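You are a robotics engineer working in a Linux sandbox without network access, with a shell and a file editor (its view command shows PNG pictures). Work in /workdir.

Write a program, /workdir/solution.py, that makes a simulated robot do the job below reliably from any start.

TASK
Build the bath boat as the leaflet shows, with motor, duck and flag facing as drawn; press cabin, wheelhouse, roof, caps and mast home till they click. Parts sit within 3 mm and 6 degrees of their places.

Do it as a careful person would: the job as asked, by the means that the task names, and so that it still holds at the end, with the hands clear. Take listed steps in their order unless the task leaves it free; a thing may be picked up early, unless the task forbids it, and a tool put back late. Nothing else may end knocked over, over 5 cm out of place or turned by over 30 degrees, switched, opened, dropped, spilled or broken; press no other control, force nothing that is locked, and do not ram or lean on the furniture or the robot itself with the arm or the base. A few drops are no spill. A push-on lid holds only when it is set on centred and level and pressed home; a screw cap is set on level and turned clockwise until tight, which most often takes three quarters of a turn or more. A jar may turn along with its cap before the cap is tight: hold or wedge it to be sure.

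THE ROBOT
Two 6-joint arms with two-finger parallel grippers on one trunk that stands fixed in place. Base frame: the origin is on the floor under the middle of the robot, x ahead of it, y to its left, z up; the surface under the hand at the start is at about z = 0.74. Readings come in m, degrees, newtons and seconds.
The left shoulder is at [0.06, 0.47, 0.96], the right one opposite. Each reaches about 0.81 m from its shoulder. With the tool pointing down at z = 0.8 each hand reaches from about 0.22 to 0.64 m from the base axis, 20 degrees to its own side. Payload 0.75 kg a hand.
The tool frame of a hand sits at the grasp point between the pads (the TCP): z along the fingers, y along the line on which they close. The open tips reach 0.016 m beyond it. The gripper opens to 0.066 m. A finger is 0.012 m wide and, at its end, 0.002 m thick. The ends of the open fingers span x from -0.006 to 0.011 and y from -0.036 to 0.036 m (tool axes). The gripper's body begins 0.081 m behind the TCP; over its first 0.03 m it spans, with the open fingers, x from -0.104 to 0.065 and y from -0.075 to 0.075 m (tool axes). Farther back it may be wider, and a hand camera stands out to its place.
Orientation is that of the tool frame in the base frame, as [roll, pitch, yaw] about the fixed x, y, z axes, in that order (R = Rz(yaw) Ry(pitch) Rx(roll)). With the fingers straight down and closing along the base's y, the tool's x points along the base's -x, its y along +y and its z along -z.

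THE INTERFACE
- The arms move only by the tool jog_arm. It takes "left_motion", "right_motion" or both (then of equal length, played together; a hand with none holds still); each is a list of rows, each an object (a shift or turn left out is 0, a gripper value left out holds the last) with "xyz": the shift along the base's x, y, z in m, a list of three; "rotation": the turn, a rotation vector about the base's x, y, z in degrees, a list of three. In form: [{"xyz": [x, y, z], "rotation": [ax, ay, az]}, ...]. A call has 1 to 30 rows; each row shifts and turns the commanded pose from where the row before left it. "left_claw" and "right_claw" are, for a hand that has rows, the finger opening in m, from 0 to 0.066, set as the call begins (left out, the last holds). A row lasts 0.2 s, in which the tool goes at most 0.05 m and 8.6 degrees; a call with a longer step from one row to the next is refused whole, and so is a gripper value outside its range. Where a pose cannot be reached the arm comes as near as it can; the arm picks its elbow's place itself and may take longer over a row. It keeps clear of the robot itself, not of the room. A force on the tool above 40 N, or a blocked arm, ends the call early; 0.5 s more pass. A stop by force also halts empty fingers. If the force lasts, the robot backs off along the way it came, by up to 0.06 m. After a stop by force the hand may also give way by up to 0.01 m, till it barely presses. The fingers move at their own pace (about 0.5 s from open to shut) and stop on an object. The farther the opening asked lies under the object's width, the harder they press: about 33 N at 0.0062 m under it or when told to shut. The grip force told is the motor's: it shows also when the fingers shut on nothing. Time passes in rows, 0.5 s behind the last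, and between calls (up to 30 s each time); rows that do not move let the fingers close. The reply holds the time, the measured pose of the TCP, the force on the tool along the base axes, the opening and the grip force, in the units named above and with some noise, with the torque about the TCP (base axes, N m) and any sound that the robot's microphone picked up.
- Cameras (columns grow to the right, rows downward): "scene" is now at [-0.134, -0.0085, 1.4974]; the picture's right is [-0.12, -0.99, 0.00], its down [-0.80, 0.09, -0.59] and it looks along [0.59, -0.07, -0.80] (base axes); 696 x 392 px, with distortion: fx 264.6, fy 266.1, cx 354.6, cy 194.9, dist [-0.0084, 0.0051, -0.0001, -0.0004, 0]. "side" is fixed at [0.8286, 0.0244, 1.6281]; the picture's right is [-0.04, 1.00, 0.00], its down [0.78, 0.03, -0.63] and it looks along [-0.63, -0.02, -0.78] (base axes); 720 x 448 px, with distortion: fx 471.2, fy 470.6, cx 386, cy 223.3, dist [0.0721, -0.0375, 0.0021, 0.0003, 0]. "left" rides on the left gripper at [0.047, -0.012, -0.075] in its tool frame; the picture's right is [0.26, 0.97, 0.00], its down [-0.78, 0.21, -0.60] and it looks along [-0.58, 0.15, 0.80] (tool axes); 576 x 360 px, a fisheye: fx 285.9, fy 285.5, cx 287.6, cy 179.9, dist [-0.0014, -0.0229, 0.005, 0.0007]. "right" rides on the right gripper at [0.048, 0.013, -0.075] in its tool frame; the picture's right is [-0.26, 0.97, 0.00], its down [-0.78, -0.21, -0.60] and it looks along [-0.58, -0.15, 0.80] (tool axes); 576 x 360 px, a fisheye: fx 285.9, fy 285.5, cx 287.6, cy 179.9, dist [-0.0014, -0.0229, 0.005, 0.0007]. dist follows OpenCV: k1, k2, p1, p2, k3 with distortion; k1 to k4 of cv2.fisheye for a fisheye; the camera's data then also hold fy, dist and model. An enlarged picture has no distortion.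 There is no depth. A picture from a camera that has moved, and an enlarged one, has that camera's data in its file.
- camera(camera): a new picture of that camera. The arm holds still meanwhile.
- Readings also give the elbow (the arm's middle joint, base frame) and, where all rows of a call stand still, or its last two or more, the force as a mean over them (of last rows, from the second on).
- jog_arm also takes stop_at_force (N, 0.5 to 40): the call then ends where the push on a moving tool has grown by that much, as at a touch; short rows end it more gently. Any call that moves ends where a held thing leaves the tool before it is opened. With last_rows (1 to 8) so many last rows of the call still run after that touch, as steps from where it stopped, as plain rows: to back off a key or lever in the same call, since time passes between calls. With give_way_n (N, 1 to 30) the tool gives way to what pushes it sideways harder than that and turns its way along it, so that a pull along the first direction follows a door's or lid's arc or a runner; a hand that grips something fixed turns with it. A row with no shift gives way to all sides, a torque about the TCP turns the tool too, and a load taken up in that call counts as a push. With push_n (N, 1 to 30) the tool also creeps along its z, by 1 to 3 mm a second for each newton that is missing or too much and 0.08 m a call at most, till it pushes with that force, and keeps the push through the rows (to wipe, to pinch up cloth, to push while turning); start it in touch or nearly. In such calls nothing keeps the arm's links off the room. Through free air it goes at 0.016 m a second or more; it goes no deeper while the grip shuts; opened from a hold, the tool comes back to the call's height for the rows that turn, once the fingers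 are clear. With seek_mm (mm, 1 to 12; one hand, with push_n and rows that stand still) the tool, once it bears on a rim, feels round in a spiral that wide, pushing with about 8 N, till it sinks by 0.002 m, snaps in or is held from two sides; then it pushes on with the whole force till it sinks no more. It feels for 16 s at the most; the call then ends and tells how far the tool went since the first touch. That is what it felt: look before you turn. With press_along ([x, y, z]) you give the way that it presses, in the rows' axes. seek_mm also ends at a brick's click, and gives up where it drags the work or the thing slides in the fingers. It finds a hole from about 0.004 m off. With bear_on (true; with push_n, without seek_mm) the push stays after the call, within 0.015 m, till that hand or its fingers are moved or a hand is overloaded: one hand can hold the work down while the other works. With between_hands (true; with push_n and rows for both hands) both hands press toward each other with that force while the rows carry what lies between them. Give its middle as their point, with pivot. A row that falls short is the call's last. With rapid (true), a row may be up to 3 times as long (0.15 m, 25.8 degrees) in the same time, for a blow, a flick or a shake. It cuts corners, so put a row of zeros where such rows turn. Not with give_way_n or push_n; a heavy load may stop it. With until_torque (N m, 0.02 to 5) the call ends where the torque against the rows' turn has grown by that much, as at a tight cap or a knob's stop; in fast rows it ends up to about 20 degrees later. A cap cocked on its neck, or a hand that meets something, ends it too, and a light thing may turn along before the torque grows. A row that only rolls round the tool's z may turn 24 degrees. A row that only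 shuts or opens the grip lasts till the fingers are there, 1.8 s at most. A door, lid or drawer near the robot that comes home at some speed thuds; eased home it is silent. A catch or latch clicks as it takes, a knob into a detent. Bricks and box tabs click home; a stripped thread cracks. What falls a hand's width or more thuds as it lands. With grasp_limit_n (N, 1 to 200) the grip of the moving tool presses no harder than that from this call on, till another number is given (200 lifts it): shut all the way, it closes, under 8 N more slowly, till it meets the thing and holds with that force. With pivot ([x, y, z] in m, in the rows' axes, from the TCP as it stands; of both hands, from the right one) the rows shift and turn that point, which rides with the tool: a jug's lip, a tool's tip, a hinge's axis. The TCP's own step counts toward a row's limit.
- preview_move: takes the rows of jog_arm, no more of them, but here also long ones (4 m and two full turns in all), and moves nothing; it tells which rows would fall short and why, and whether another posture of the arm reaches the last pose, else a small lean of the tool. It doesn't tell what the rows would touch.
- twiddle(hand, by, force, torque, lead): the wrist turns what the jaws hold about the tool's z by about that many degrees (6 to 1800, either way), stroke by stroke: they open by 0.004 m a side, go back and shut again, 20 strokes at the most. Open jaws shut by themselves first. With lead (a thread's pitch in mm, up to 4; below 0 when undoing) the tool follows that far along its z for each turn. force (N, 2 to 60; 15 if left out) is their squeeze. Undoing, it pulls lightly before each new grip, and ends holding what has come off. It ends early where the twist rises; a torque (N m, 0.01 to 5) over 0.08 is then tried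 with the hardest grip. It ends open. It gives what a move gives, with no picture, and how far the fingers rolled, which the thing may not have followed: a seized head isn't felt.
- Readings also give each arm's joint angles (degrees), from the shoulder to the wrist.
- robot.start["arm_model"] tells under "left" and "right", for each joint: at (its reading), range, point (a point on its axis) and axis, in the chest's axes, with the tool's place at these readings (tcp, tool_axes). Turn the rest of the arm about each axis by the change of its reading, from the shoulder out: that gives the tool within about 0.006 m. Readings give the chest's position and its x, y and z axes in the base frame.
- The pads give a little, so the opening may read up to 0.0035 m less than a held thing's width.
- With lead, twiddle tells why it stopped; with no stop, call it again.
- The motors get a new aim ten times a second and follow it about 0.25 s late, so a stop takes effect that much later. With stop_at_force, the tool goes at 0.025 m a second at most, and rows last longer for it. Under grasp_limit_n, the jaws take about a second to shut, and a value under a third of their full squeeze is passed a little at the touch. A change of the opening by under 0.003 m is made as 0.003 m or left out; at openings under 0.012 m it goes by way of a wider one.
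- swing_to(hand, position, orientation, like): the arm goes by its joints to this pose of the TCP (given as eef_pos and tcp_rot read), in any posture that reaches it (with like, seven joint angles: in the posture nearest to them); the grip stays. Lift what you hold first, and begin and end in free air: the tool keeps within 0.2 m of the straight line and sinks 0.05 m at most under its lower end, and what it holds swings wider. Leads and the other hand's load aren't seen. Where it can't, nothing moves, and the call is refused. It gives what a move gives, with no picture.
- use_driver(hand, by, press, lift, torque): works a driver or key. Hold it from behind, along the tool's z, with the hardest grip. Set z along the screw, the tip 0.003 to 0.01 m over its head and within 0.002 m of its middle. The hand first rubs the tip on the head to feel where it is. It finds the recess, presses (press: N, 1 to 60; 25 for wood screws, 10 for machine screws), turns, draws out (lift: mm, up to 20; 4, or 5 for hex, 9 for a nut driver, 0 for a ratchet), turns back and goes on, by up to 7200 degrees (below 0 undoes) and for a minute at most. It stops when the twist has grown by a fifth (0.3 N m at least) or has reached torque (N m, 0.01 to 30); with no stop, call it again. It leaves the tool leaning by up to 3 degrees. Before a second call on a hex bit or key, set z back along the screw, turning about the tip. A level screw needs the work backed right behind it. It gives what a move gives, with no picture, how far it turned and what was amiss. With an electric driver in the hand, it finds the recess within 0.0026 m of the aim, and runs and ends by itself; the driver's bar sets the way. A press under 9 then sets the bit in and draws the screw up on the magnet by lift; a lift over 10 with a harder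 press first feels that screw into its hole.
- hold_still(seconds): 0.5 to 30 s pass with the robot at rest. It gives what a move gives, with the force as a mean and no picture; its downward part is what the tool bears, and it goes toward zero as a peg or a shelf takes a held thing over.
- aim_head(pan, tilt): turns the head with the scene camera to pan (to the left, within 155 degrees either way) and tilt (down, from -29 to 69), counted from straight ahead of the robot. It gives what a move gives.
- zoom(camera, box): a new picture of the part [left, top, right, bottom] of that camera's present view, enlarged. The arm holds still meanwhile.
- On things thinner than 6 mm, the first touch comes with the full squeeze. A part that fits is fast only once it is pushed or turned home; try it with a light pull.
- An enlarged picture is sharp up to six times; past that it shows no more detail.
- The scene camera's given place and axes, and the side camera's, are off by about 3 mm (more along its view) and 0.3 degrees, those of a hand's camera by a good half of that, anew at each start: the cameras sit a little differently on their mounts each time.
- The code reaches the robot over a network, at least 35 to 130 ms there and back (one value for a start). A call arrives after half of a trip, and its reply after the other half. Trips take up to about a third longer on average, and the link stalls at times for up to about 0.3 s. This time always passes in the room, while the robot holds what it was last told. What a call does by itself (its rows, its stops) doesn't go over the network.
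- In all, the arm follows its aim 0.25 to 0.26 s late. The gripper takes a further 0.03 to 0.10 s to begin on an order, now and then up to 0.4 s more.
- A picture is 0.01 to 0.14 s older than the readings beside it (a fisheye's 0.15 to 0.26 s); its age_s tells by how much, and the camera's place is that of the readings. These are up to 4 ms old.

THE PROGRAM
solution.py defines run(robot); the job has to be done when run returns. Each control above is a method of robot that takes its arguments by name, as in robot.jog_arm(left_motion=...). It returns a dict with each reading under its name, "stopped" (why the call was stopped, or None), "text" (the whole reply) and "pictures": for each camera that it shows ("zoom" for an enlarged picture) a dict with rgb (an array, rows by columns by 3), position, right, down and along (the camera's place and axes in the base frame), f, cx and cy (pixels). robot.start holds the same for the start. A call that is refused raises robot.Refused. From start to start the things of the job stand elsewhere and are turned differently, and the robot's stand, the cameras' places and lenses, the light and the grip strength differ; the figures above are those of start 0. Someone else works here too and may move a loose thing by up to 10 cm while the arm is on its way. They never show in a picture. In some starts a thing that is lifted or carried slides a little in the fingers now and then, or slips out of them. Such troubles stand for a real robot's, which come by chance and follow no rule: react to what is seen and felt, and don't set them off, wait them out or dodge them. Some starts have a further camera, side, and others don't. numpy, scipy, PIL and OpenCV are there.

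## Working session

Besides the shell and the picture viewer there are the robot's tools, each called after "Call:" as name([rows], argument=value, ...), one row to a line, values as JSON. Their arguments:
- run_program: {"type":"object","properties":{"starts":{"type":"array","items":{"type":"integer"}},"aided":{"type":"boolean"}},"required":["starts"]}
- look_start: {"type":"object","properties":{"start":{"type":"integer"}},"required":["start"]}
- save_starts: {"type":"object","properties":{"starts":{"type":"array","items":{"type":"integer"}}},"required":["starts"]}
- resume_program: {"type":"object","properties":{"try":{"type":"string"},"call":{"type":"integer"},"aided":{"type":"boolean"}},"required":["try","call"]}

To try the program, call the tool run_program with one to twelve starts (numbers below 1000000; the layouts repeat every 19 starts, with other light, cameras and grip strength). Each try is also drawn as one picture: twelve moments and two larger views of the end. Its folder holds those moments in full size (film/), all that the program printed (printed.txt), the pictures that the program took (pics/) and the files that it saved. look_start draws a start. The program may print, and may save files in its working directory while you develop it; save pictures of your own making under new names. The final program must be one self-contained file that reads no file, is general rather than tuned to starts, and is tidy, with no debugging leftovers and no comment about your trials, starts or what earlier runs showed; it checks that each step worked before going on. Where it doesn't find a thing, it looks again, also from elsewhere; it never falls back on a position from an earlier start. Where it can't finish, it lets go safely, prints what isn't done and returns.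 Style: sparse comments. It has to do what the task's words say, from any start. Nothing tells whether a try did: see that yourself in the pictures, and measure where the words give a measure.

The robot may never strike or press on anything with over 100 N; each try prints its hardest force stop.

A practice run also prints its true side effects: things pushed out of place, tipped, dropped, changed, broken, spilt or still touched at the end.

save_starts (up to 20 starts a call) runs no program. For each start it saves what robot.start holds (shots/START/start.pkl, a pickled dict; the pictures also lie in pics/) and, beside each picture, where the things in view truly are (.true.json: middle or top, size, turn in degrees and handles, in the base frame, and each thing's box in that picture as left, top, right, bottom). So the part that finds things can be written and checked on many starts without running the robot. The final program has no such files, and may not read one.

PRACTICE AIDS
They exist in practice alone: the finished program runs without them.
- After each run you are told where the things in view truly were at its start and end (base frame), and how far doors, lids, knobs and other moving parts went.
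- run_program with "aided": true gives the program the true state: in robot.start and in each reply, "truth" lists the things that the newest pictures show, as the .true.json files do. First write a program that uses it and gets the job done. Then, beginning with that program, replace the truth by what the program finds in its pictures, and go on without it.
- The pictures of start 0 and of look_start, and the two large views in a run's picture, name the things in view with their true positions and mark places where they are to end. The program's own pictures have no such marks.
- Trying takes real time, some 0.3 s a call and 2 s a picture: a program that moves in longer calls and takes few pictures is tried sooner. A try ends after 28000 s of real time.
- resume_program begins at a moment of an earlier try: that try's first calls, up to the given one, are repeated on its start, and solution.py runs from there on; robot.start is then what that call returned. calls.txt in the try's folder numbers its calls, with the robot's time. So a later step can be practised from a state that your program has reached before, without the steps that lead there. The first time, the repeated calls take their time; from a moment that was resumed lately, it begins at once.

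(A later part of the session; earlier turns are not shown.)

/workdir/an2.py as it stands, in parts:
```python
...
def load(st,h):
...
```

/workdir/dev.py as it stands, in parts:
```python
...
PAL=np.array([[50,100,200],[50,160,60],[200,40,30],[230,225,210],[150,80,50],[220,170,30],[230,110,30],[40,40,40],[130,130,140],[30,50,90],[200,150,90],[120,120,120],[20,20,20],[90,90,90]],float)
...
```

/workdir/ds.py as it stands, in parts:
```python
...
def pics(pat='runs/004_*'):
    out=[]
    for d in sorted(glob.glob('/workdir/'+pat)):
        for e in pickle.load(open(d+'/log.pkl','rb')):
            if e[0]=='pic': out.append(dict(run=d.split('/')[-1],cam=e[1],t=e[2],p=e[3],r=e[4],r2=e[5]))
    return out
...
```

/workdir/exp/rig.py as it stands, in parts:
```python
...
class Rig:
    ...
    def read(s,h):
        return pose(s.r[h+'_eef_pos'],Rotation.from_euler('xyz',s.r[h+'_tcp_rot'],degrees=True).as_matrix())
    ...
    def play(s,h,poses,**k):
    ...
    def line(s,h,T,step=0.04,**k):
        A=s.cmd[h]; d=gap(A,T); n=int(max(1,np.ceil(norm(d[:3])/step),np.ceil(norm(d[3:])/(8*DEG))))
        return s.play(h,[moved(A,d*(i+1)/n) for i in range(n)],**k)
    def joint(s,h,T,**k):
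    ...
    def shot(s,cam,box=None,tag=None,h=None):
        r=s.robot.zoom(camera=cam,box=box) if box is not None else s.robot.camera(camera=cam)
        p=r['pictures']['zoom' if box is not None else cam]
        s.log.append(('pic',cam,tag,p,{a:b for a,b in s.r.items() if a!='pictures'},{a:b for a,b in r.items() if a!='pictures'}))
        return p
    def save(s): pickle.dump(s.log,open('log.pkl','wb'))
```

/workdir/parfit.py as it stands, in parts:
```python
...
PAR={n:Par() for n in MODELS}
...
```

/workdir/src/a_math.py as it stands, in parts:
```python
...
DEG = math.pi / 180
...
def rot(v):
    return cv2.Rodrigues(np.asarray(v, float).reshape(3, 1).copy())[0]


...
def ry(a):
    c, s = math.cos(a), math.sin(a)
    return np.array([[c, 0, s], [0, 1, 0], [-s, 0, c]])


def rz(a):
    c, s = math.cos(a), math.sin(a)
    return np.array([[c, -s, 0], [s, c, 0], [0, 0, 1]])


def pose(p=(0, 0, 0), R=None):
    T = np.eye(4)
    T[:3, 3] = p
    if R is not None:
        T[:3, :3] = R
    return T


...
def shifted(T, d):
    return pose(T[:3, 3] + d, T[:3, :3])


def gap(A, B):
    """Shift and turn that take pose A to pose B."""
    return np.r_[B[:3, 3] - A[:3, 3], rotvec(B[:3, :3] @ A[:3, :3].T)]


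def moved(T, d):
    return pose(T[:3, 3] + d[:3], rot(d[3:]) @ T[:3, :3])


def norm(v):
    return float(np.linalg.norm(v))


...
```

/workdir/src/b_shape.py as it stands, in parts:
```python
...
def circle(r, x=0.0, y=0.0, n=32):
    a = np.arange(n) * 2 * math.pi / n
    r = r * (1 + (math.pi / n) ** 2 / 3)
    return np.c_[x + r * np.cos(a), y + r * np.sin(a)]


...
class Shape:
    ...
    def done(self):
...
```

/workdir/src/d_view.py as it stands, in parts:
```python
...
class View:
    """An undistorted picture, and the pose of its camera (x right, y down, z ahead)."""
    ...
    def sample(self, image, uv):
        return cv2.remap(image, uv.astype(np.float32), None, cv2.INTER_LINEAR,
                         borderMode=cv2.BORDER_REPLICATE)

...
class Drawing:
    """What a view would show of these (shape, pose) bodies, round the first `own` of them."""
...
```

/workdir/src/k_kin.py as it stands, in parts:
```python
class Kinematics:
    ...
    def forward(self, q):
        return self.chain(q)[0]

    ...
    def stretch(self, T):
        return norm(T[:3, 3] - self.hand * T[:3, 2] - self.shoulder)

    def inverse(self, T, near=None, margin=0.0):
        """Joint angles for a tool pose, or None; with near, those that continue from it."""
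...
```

View /tmp/a.png

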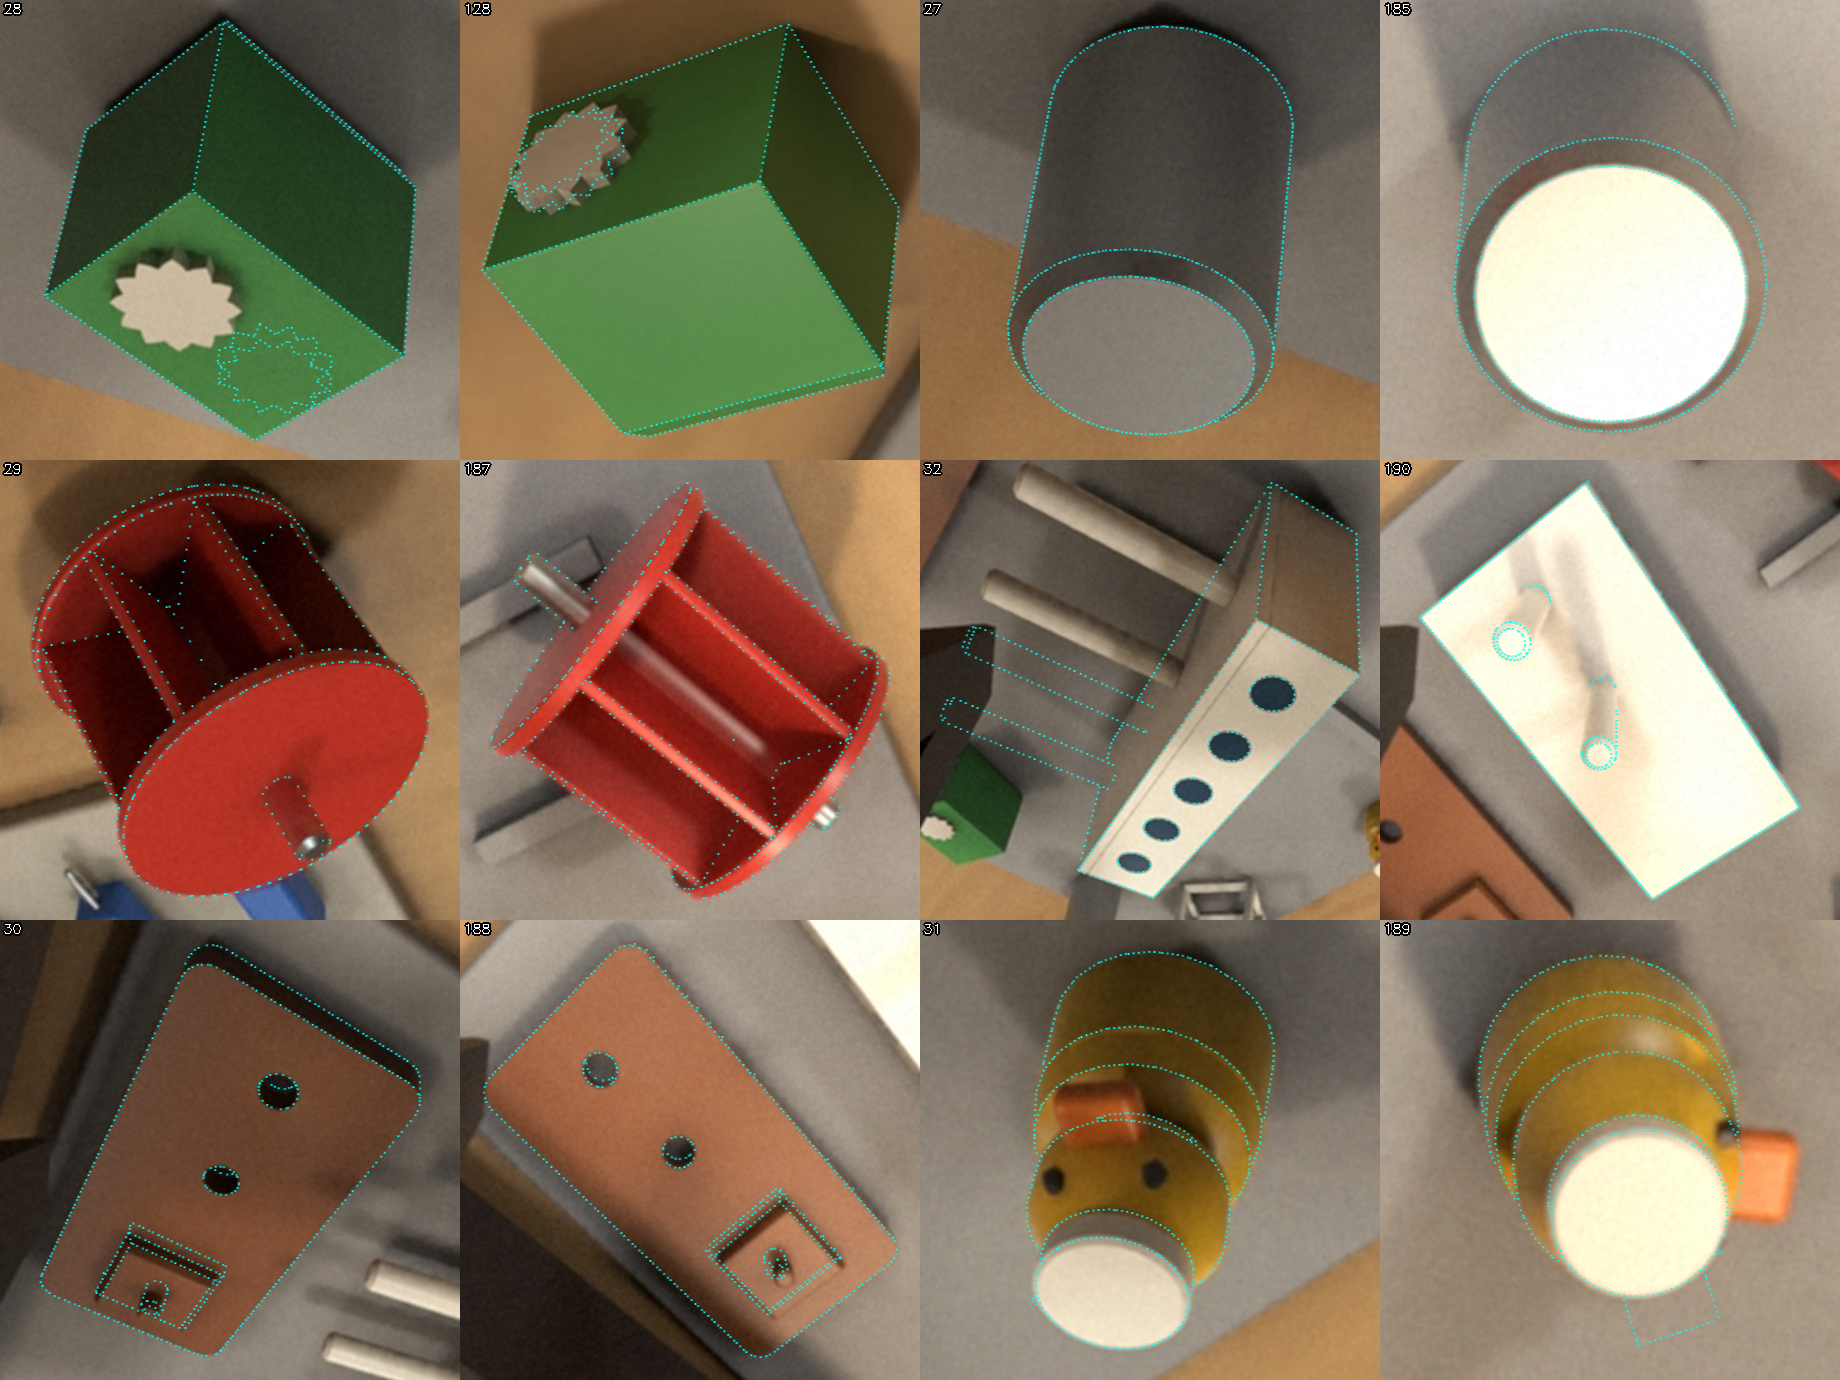

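View /tmp/b.png

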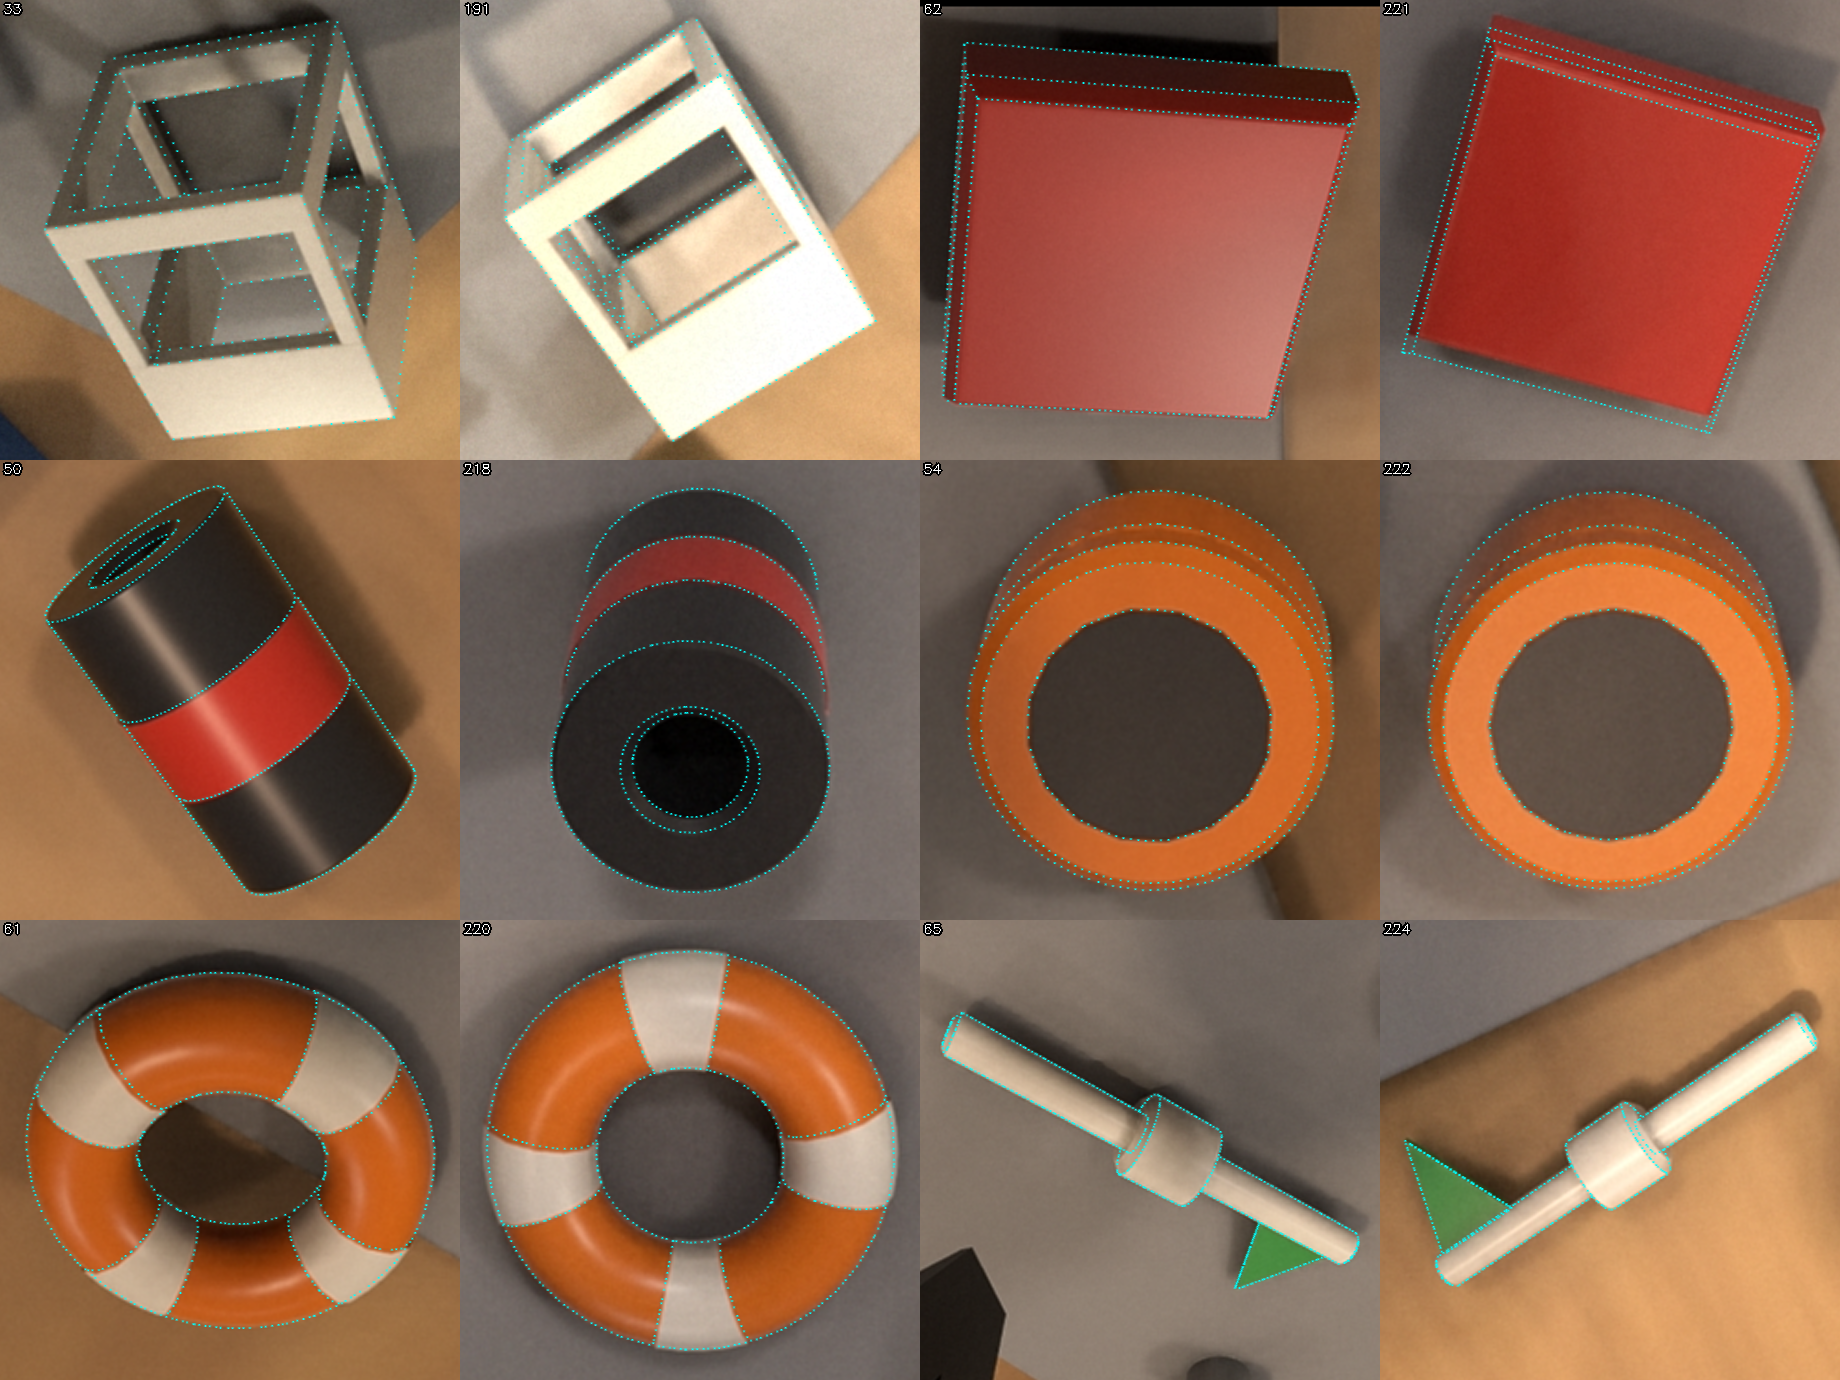

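```bash
cd /workdir && cat > col0.py <<'E'
from parfit import *
from ds import pics
P=pics()
O=pickle.load(open('parts0.pkl','rb'))
for k,T,sc,_ in pickle.load(open('hull0.pkl','rb')): O[k]=(T,sc)
SH={n:m(PAR[n]).done() for n,m in MODELS.items()}
rng=np.random.default_rng(0)
rows=[]
for k,(T,sc) in O.items():
    p=P[k];v=View(p['p']);s=SH[p['t']['name']]
    d=Drawing(v,[(s,T)],limit=300)
    C=d.colour[d.face].astype(np.float32)
    ok=(cv2.erode(C,np.ones((5,5)))==cv2.dilate(C,np.ones((5,5))))&(C>=0)
    for c in np.unique(C[ok]):
        y,x=np.nonzero(ok&(C==c));i=rng.integers(0,len(x),min(150,len(x)))
        uv=np.c_[x[i],y[i]]/d.scale+d.corner
        rgb=v.sample(v.smooth,uv[None])[0]
        rows+= [(k,c,*r) for r in rgb]
rows=np.array(rows);np.save('/tmp/col.npy',rows)
im=np.zeros((900,1800,3),np.uint8)+30
for k,c,r,g,b in rows[rng.permutation(len(rows))]:
    l=np.log(np.array([r,g,b])+8)
    a,bb,L=l[0]-l[1],l[2]-l[1],l.mean()
    col=tuple(int(x) for x in PAL[int(c)]) if c not in(BLACK,) else (200,0,200)
    cv2.circle(im,(int(400+a*280),int(350-bb*280)),0,col,-1)
    cv2.circle(im,(int(1300+a*280),int(880-(L-2.2)*250)),0,col,-1)
Image.fromarray(im).save('/tmp/a.png')
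# exposure per picture: median of grey/wood pixels
for run in sorted(set(p['run'] for p in P)):
  for cam in('scene','side','left','right'):
    W=[];G=[]
    for p in P:
        if p['run']!=run or p['cam']!=cam: continue
        x=p['p']['rgb'][::4,::4].reshape(-1,3).astype(float);l=np.log(x+8);a=l[:,0]-l[:,1];b=l[:,2]-l[:,1]
        w=(a>0.2)&(a<0.6)&(b<-0.25)&(b>-0.75)&(x[:,0]>90);g=(abs(a)<0.2)&(abs(b)<0.2)&(x[:,0]>70)
        if w.mean()>0.2: W.append(np.median(x[w],0))
        if g.mean()>0.2: G.append(np.median(x[g],0))
    print(run,cam,'wood',np.median(W,0),np.std(W,0) if W else 0,'grey',np.median(G,0) if G else 0,np.std(G,0) if G else 0)
E
python col0.py
```

```text
004_start0 scene wood [170. 123.  80.] [0. 0. 0.] grey [152. 145. 123.] [0. 0. 0.]
004_start0 side wood [186.5 128.5  80. ] [7.66 6.77 4.96] grey [147.5 126.  112. ] [10.61  9.9   8.64]
004_start0 left wood [162. 124.  81.] [13.03 10.57  6.99] grey [133.  124.  113.5] [11.32 11.01 10.  ]
004_start0 right wood [153. 110.  71.] [12.03  8.66  5.68] grey [118.  107.   98.5] [13.23 11.72  9.37]
004_start15 scene wood [176. 129.  78.] [0. 0. 0.] grey [138. 130. 141.] [0. 0. 0.]
004_start15 side wood [149.5 102.   59. ] [12.95 10.93  7.18] grey [119.  98.  80.] [4.43 4.42 3.62]
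004_start15 left wood [162. 118.  74.] [10.66  8.86  5.84] grey [138. 125. 110.] [11.93 11.46 10.13]
004_start15 right wood [161.5 120.   75.5] [14.02 11.64  8.87] grey [129. 118. 105.] [9.19 8.41 7.65]
004_start7 scene wood [214. 165. 111.] [0. 0. 0.] grey 0 0
004_start7 side wood [205.  156.5 102.5] [16.92 13.63  7.75] grey [156. 143. 129.] [33.19 30.27 26.92]
004_start7 left wood [213.  161.  105.5] [13.5   9.24  5.42] grey [175. 163. 149.] [12.72 11.39 10.53]
004_start7 right wood [189.5 137.5  89.5] [25.42 17.58 10.12] grey [126.5 115.  108. ] [22.1  17.87 14.2 ]
004_start9 scene wood [159. 114.  74.] [0. 0. 0.] grey 0 0
004_start9 side wood [185.5 128.   78. ] [4.66 4.06 2.95] grey [152.  131.  117.5] [11.32 10.64  9.2 ]
004_start9 left wood [167. 120.  77.] [11.36  8.72  6.04] grey [140. 125. 112.] [11.55 10.8  10.07]
004_start9 right wood [166.5 118.   76. ] [16.85 11.44  6.83] grey [145.5 129.5 117. ] [13.9  11.83  9.37]
```

View /tmp/a.png

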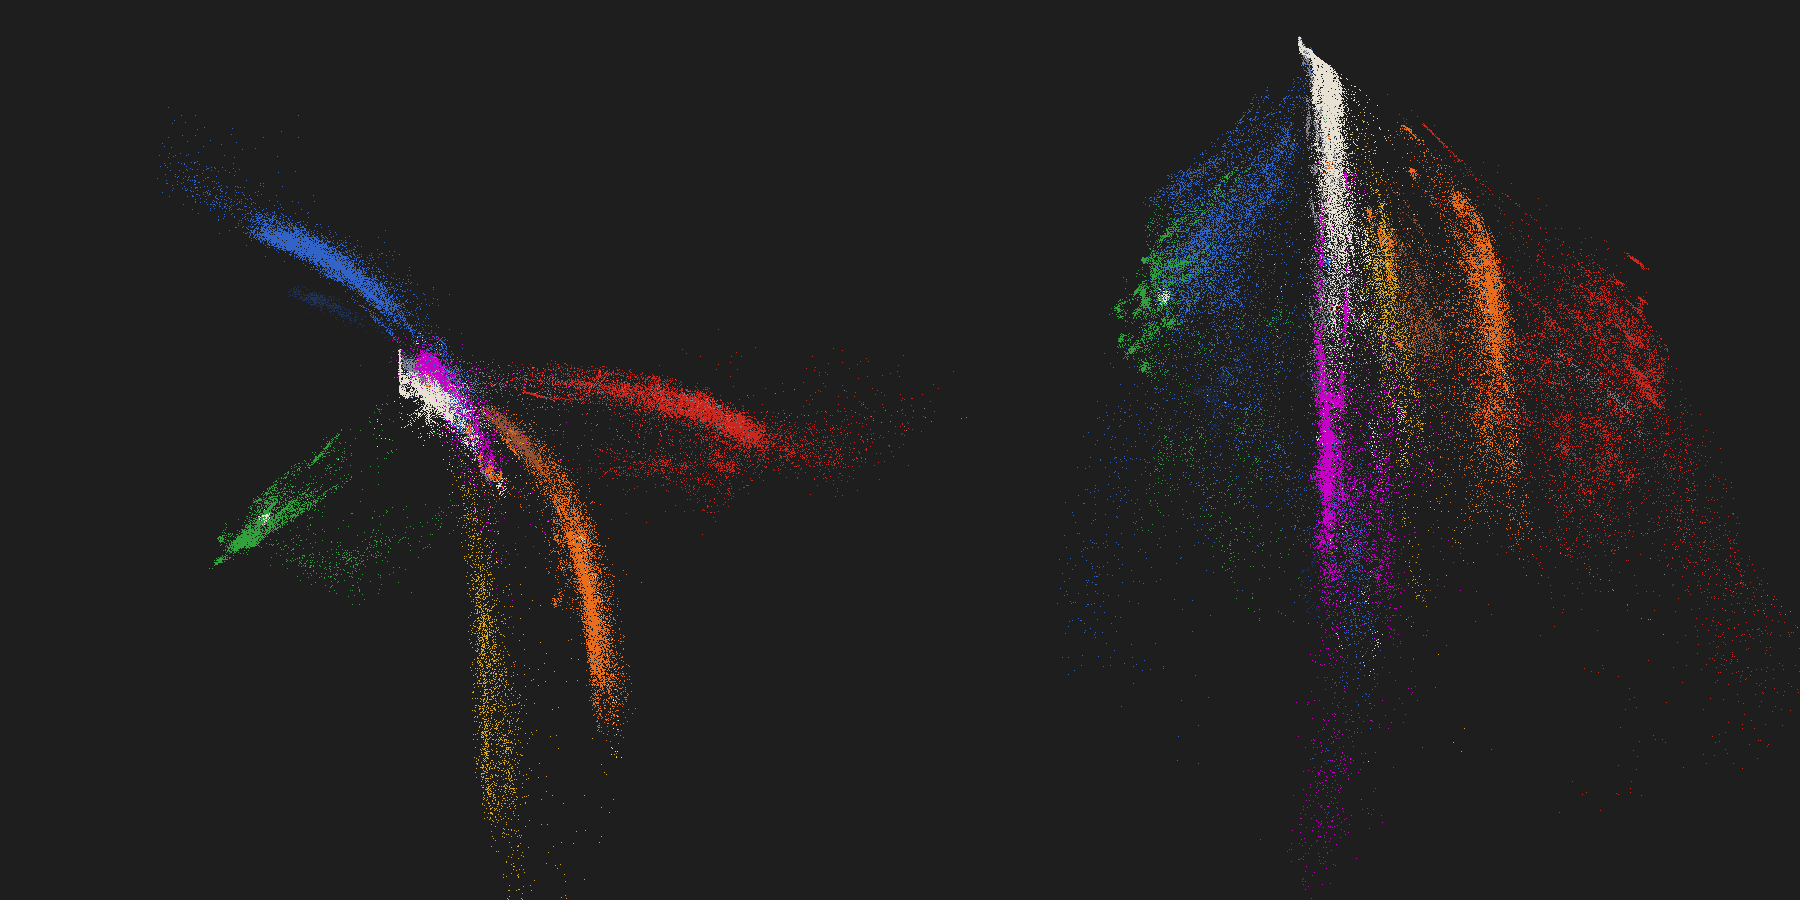

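```bash
cd /workdir && cat > col1.py <<'E'
from parfit import *
from ds import pics
from scipy.optimize import minimize
from scipy.ndimage import gaussian_filter,map_coordinates
rows=np.load('/tmp/col.npy')
P=pics();rng=np.random.default_rng(0)
D={c:rows[rows[:,1]==c,2:] for c in range(10)}
W=[];G=[];Hd=[]
for p in P:
    if p['cam'] not in('left','right'): continue
    x=cv2.GaussianBlur(p['p']['rgb'],(0,0),.8)[::16,::16].reshape(-1,3).astype(float);l=np.log(x+8);a=l[:,0]-l[:,1];b=l[:,2]-l[:,1]
    if p['t']['name'] in('funnel cap','toy life ring','duck captain','wheelhouse roof','clockwork motor'):
        W.append(x[(a>0.2)&(a<0.5)&(b<-0.28)&(b>-0.65)&(x[:,0]>60)]);G.append(x[(abs(a-.08)<0.13)&(abs(b+.05)<0.17)&(x[:,0]>55)])
    if p['t']['name'] in('boat cabin',): Hd.append(x[(x.max(1)<50)&(abs(a)<.3)])
D[WOOD]=np.vstack(W);D[GREY]=np.vstack(G);D[HAND]=np.vstack(Hd)
N=30000
def table(par):
    r=np.random.default_rng(1)
    albedo=np.exp(par[:3]);gloss,deep,wide,bounce=par[3],1/(1+np.exp(-par[4])),np.exp(par[5]),1/(1+np.exp(-par[6]))
    n=r.normal(size=(N,7));u=r.random((N,3))
    dark=np.clip((deep-u[:,0])/deep,0,1)
    light=np.exp(wide*n[:,0]-3.5*dark**2)
    warm=np.clip(bounce*2*u[:,1]**3+0.5*dark*u[:,2],0,1)
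    tint=np.exp(n[:,1:4]*0.05+(n[:,4:5]*0.1+warm[:,None]*0.75)*[1,0,-1.15])
    c=(albedo+np.exp(np.minimum(gloss+1.2*n[:,5:6],-0.3))*[1.2,1,0.85])*tint*light[:,None]
    idx=np.minimum(c,1)**(0.5/2.2)*47
    H=np.histogramdd(idx,48,[(-.5,47.5)]*3)[0]
    return gaussian_filter(H/N,0.7,mode='constant')
def cost(par,x):
    H=table(par)
    return -np.log(map_coordinates(H,(np.sqrt(x/255)*47).T,order=1)+2e-6).mean()
for c in range(int(sys.argv[1]),13,2):
    x=D[c][rng.integers(0,len(D[c]),3000)]
    p0=np.r_[np.log((np.median(x,0)/255)**2.2*1.1+1e-3),-4.5,-0.5,-0.8,-1.5]
    o=minimize(cost,p0,args=(x,),method='Nelder-Mead',options=dict(maxfev=500,initial_simplex=np.vstack([p0,p0+np.eye(7)*0.4])))
    p=o.x
    print(c,np.round(np.exp(p[:3])**(1/2.2)*255),'gloss %.1f deep %.2f wide %.2f bounce %.2f'%(p[3],1/(1+np.exp(-p[4])),np.exp(p[5]),1/(1+np.exp(-p[6]))),round(o.fun,2),len(D[c]))
E
export OMP_NUM_THREADS=1 OPENBLAS_NUM_THREADS=1; time (python col1.py 0 & python col1.py 1; wait)
```

```text
1 [ 68. 129.  61.] gloss -4.3 deep 0.27 wide 0.29 bounce 0.12 6.38 4350
3 [202. 181. 155.] gloss -3.6 deep 0.30 wide 0.45 bounce 0.02 6.29 14639
5 [177. 127.   9.] gloss -4.4 deep 0.61 wide 0.38 bounce 0.06 7.49 2400
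7 [48. 43. 38.] gloss -5.8 deep 0.21 wide 0.88 bounce 0.19 6.02 10088
9 [38. 57. 73.] gloss -5.2 deep 0.22 wide 0.08 bounce 0.55 5.7 959
11 [117. 107.  98.] gloss -3.7 deep 0.05 wide 0.34 bounce 0.03 5.42 70995
0 [ 59. 101. 161.] gloss -3.6 deep 0.36 wide 0.38 bounce 0.22 7.6 9150
2 [148.  36.  23.] gloss -4.4 deep 0.53 wide 0.48 bounce 0.28 7.2 9450
4 [122.  76.  52.] gloss -5.1 deep 0.14 wide 0.34 bounce 0.09 5.69 1800
6 [191.  96.  20.] gloss -4.0 deep 0.67 wide 0.29 bounce 0.19 7.29 8700
8 [119. 108.  99.] gloss -3.9 deep 0.13 wide 0.94 bounce 0.14 7.64 4800
10 [159. 115.  73.] gloss -6.1 deep 0.06 wide 0.42 bounce 0.03 5.53 38179
12 [32. 26. 20.] gloss -7.6 deep 0.48 wide 0.51 bounce 0.10 5.12 3865
real	0m29.886s
user	0m46.566s
sys	0m11.482s
```

```bash
cd /workdir && cat > exp/ctl.py <<'E'


class Ctl:
    def __init__(s,g,h):
        s.g,s.h,s.K=g,h,g.kin[h]
        s.sag=np.zeros(6);s.slack=np.array([.3,.4,.5,.5,.5,.5])*DEG
        s.last=np.zeros(6);s.edge=np.zeros(6)
    def step(s,T,tol=np.array([.015,.02,.025,.06,.06,.1])*DEG,rows=1,pad=0,**k):
        g,h,K=s.g,s.h,s.K
        q=g.q(h);want=K.inverse(T,q);order=K.inverse(g.cmd[h],q)
        way=np.sign(want-q)*(np.abs(want-q)>tol)
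        new=np.where(way!=0,want+s.sag+way*s.slack,q+s.sag+np.clip(order-q-s.sag,-.6*s.slack,.6*s.slack))
        first=np.where(way!=0,q+s.sag+way*s.slack,new)
        n=max(rows,int(np.ceil(max(norm(gap(K.forward(first),K.forward(new))[:3])/0.025,np.abs(new-first).max()/(4*DEG)))))
        g.play(h,[K.forward(first+(new-first)*(i+1)/n) for i in range(n)]+[K.forward(new)]*pad,**k)
        q1=g.q(h);lag=new-q1
        went=(q1-q)*way>np.minimum(0.6*np.abs(want-q),0.04*DEG)
        turned=went&(s.last==-way)
        s.slack=np.where(turned,np.clip(0.4*s.slack+0.6*way*(lag-s.edge)/2,0.05*DEG,1.5*DEG),s.slack)
        s.sag=np.where(went,lag-way*s.slack,s.sag+way*(np.abs(want-q)+0.05*DEG))
        s.last=np.where(went,way,s.last);s.edge=np.where(went,lag,s.edge)
        e=gap(g.read(h),T)
        g.log.append(('ctl',h,q,want,q1,lag,way,s.sag.copy(),s.slack.copy(),e,g.r['time_s']))
        return e
def tiles(g):
    p=g.robot.camera(camera='scene')['pictures']['scene']
    g.log.append(('pic','scene','whole',p,{},{}))
    C=np.array([p['right'],p['down'],p['along']])
    pts=np.array([[x,y,z] for x in(0.2,0.68) for y in(-.62,.62) for z in(.74,.8)])
    v=(pts-p['position'])@C.T;uv=v[:,:2]/v[:,2:]*p['f']+[p['cx'],p['cy']]
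    lo,hi=uv.min(0),uv.max(0)
    for y in np.arange(lo[1],hi[1],62):
        for x in np.arange(max(0,lo[0]),hi[0],113):
            x=min(x,696-116)
            g.shot('scene',[int(x),int(y),int(x)+116,int(y)+65],'tile')
def run(robot):
    g=Rig(robot)
    try: main(g,robot)
    finally: g.save()
def main(g,robot):
    things=robot.start['truth']
    if isinstance(things,dict): things=things['things']
    down=np.diag([-1.,1,-1])
    park={'left':pose([0.25,0.5,1.08],down),'right':pose([0.25,-0.5,1.08],down)}
    for h in park:
        g.line(h,shifted(g.cmd[h],[0,0,max(0,1.05-g.cmd[h][2,3])])); g.joint(h,park[h])
    robot.aim_head(pan=0,tilt=52)
    tiles(g)
    hull=[t for t in things if 'hull' in t['name']][0]
    c=np.array(hull['centre'])
    rng=np.random.default_rng(int(c[0]*1000))
    for h,sg in(('left',1),('right',-1)):
        K=g.kin[h];C=Ctl(g,h)
        for rep in range(3):
            for _ in range(500):
                R=rz(rng.uniform(-3,3))@rot(np.r_[rng.normal(0,0.25,2),0])@down
                T=pose(c+R@[0.045,0,-0.09]+[0,0,0.03],R)
                if all(K.inverse(X,margin=.1) is not None and K.stretch(X)<0.585 for X in(T,shifted(T,[0,0,-.04]))) and (T[:3,3]-0.2*R[:,2])[0]<0.45: break
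            else: continue
            g.joint(h,shifted(T,[0,0,0.03]))
            C.last[:]=0
            for i in range(6): C.step(T)
            g.shot(h,[108,0,468,360],hull)
            g.r=robot.hold_still(seconds=4);g.log.append(('hold',h,gap(g.read(h),T)))
            for k in range(5):
                T=moved(T,np.r_[rng.normal(0,.001,3),rng.normal(0,.5*DEG,3)])
                for i in range(3): C.step(T)
                g.shot(h,[108,0,468,360],hull)
            for k in range(8):
                T=shifted(T,[0,0,-0.004]);C.step(T)
                if k%2: g.shot(h,[108,0,468,360],hull)
            g.line(h,shifted(g.cmd[h],[0,0,0.08]))
        T=pose([0.33,sg*0.2,0.95],rz(-sg*1.2)@down)
        g.joint(h,T)
        for w in(0.066,0.045,0.022,0.0):
            g.play(h,[T,T],**{h+'_claw':w})
            g.shot(h,[108,0,468,360],('fingers',w))
        g.play(h,[T,T],**{h+'_claw':0.04})
        for R in(rz(-sg*90*DEG)@ry(90*DEG),rz(-sg*90*DEG)@ry(90*DEG)@rz(90*DEG),down,rz(90*DEG)@down):
            T=pose([0.35,sg*0.1,1.0],R)
            if K.inverse(T) is None: continue
            g.joint(h,T)
            for cam in('scene','side'):
                p=robot.camera(camera=cam)['pictures'][cam]
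                v=np.array([p['right'],p['down'],p['along']])@(T[:3,3]-0.09*R[:,2]-p['position'])
                u=p['cx']+p['f']*v[0]/v[2]; w=p['cy']+p['f']*v[1]/v[2];a=p['f']*0.24/v[2]
                H,W=p['rgb'].shape[:2]
                g.shot(cam,[int(max(0,u-a)),int(max(0,w-a*.6)),int(min(W,u+a)),int(min(H,w+a*.6))],('body',h))
        g.joint(h,park[h])
E
cat src/a_math.py src/k_kin.py exp/rig.py exp/ctl.py > solution.py; python -c "import solution"
```

```text
(no output)
```

Call:
run_program(starts=[1,4], aided=true)

```text
start 1: the program ran to its end; ended at 285 s after 336 calls; force stops 0; side effects: none; picture: runs/005_start1/film.png
truly, at the start (base frame, m): toy boat hull middle [0.501, -0.048, 0.763], turned 120.0 degrees; ballast weight middle [0.445, 0.139, 0.751], turned 173.0 degrees; clockwork motor middle [0.562, 0.182, 0.752], turned 64.0 degrees; paddle wheel middle [0.53, 0.287, 0.775], turned 56.0 degrees; upper deck middle [0.329, 0.348, 0.759], turned -97.0 degrees; duck captain middle [0.451, 0.22, 0.761], turned 68.0 degrees; boat funnel middle [0.423, -0.225, 0.766], turned -108.0 degrees; boat funnel middle [0.531, -0.359, 0.766], turned 65.0 degrees; toy life ring middle [0.357, -0.217, 0.75], turned -98.0 degrees; boat cabin middle [0.418, 0.338, 0.787], turned -97.0 degrees; wheelhouse middle [0.334, 0.179, 0.765], turned -86.0 degrees; wheelhouse roof middle [0.448, -0.451, 0.755], turned -137.0 degrees; funnel cap middle [0.508, -0.304, 0.754], turned 3.0 degrees; funnel cap middle [0.565, -0.416, 0.752], turned 109.0 degrees; flag mast middle [0.46, -0.339, 0.754], turned 117.0 degrees; boat parts board middle [0.418, 0.293, 0.747], turned -97.0 degrees
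truly, at the end (base frame, m): toy boat hull middle [0.501, -0.048, 0.763], turned 120.0 degrees; ballast weight middle [0.445, 0.139, 0.751], turned 173.0 degrees; clockwork motor middle [0.562, 0.182, 0.752], turned 64.0 degrees; paddle wheel middle [0.53, 0.287, 0.775], turned 56.0 degrees; upper deck middle [0.329, 0.348, 0.759], turned -97.0 degrees; duck captain middle [0.451, 0.22, 0.761], turned 68.0 degrees; boat funnel middle [0.423, -0.225, 0.766], turned -108.0 degrees; boat funnel middle [0.531, -0.359, 0.766], turned 65.0 degrees; toy life ring middle [0.357, -0.217, 0.75], turned -98.0 degrees; boat cabin middle [0.418, 0.338, 0.787], turned -97.0 degrees; wheelhouse middle [0.334, 0.179, 0.765], turned -86.0 degrees; wheelhouse roof middle [0.448, -0.451, 0.755], turned -137.0 degrees; funnel cap middle [0.508, -0.304, 0.754], turned 3.0 degrees; funnel cap middle [0.565, -0.416, 0.752], turned 109.0 degrees; flag mast middle [0.46, -0.339, 0.754], turned 117.0 degrees; boat trim board middle [0.418, -0.347, 0.752], turned -86.0 degrees

start 4: the program ran to its end; ended at 288 s after 336 calls; force stops 0; side effects: none; picture: runs/005_start4/film.png
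truly, at the start (base frame, m): toy boat hull middle [0.423, -0.094, 0.763], turned -150.0 degrees; ballast weight middle [0.427, 0.162, 0.763], turned -115.0 degrees; clockwork motor middle [0.498, 0.199, 0.764], turned 126.0 degrees; paddle wheel middle [0.338, 0.185, 0.775], turned 180.0 degrees; upper deck middle [0.268, 0.293, 0.759], turned -87.0 degrees; duck captain middle [0.473, 0.154, 0.761], turned 3.0 degrees; boat funnel middle [0.323, -0.233, 0.751], turned -179.0 degrees; boat funnel middle [0.384, -0.275, 0.766], turned -170.0 degrees; toy life ring middle [0.369, -0.426, 0.753], turned 175.0 degrees; boat cabin middle [0.358, 0.297, 0.787], turned -87.0 degrees; wheelhouse middle [0.454, 0.268, 0.765], turned -18.0 degrees; wheelhouse roof middle [0.312, -0.501, 0.755], turned 32.0 degrees; funnel cap middle [0.5, -0.299, 0.754], turned -89.0 degrees; funnel cap middle [0.375, -0.488, 0.754], turned -50.0 degrees; flag mast middle [0.433, -0.256, 0.748], turned 53.0 degrees; boat trim board middle [0.38, -0.385, 0.752], turned -90.0 degrees
truly, at the end (base frame, m): toy boat hull middle [0.423, -0.094, 0.763], turned -150.0 degrees; ballast weight middle [0.427, 0.162, 0.763], turned -115.0 degrees; clockwork motor middle [0.498, 0.199, 0.764], turned 126.0 degrees; paddle wheel middle [0.338, 0.185, 0.775], turned 180.0 degrees; upper deck middle [0.268, 0.293, 0.759], turned -87.0 degrees; duck captain middle [0.473, 0.154, 0.761], turned 3.0 degrees; boat funnel middle [0.323, -0.233, 0.751], turned -179.0 degrees; boat funnel middle [0.384, -0.275, 0.766], turned -170.0 degrees; toy life ring middle [0.369, -0.426, 0.753], turned 175.0 degrees; boat cabin middle [0.358, 0.297, 0.787], turned -87.0 degrees; wheelhouse middle [0.454, 0.268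, 0.765], turned -18.0 degrees; wheelhouse roof middle [0.312, -0.501, 0.755], turned 32.0 degrees; funnel cap middle [0.5, -0.299, 0.754], turned -89.0 degrees; funnel cap middle [0.375, -0.488, 0.754], turned -50.0 degrees; flag mast middle [0.433, -0.256, 0.748], turned 53.0 degrees; boat trim board middle [0.38, -0.385, 0.752], turned -90.0 degrees
```

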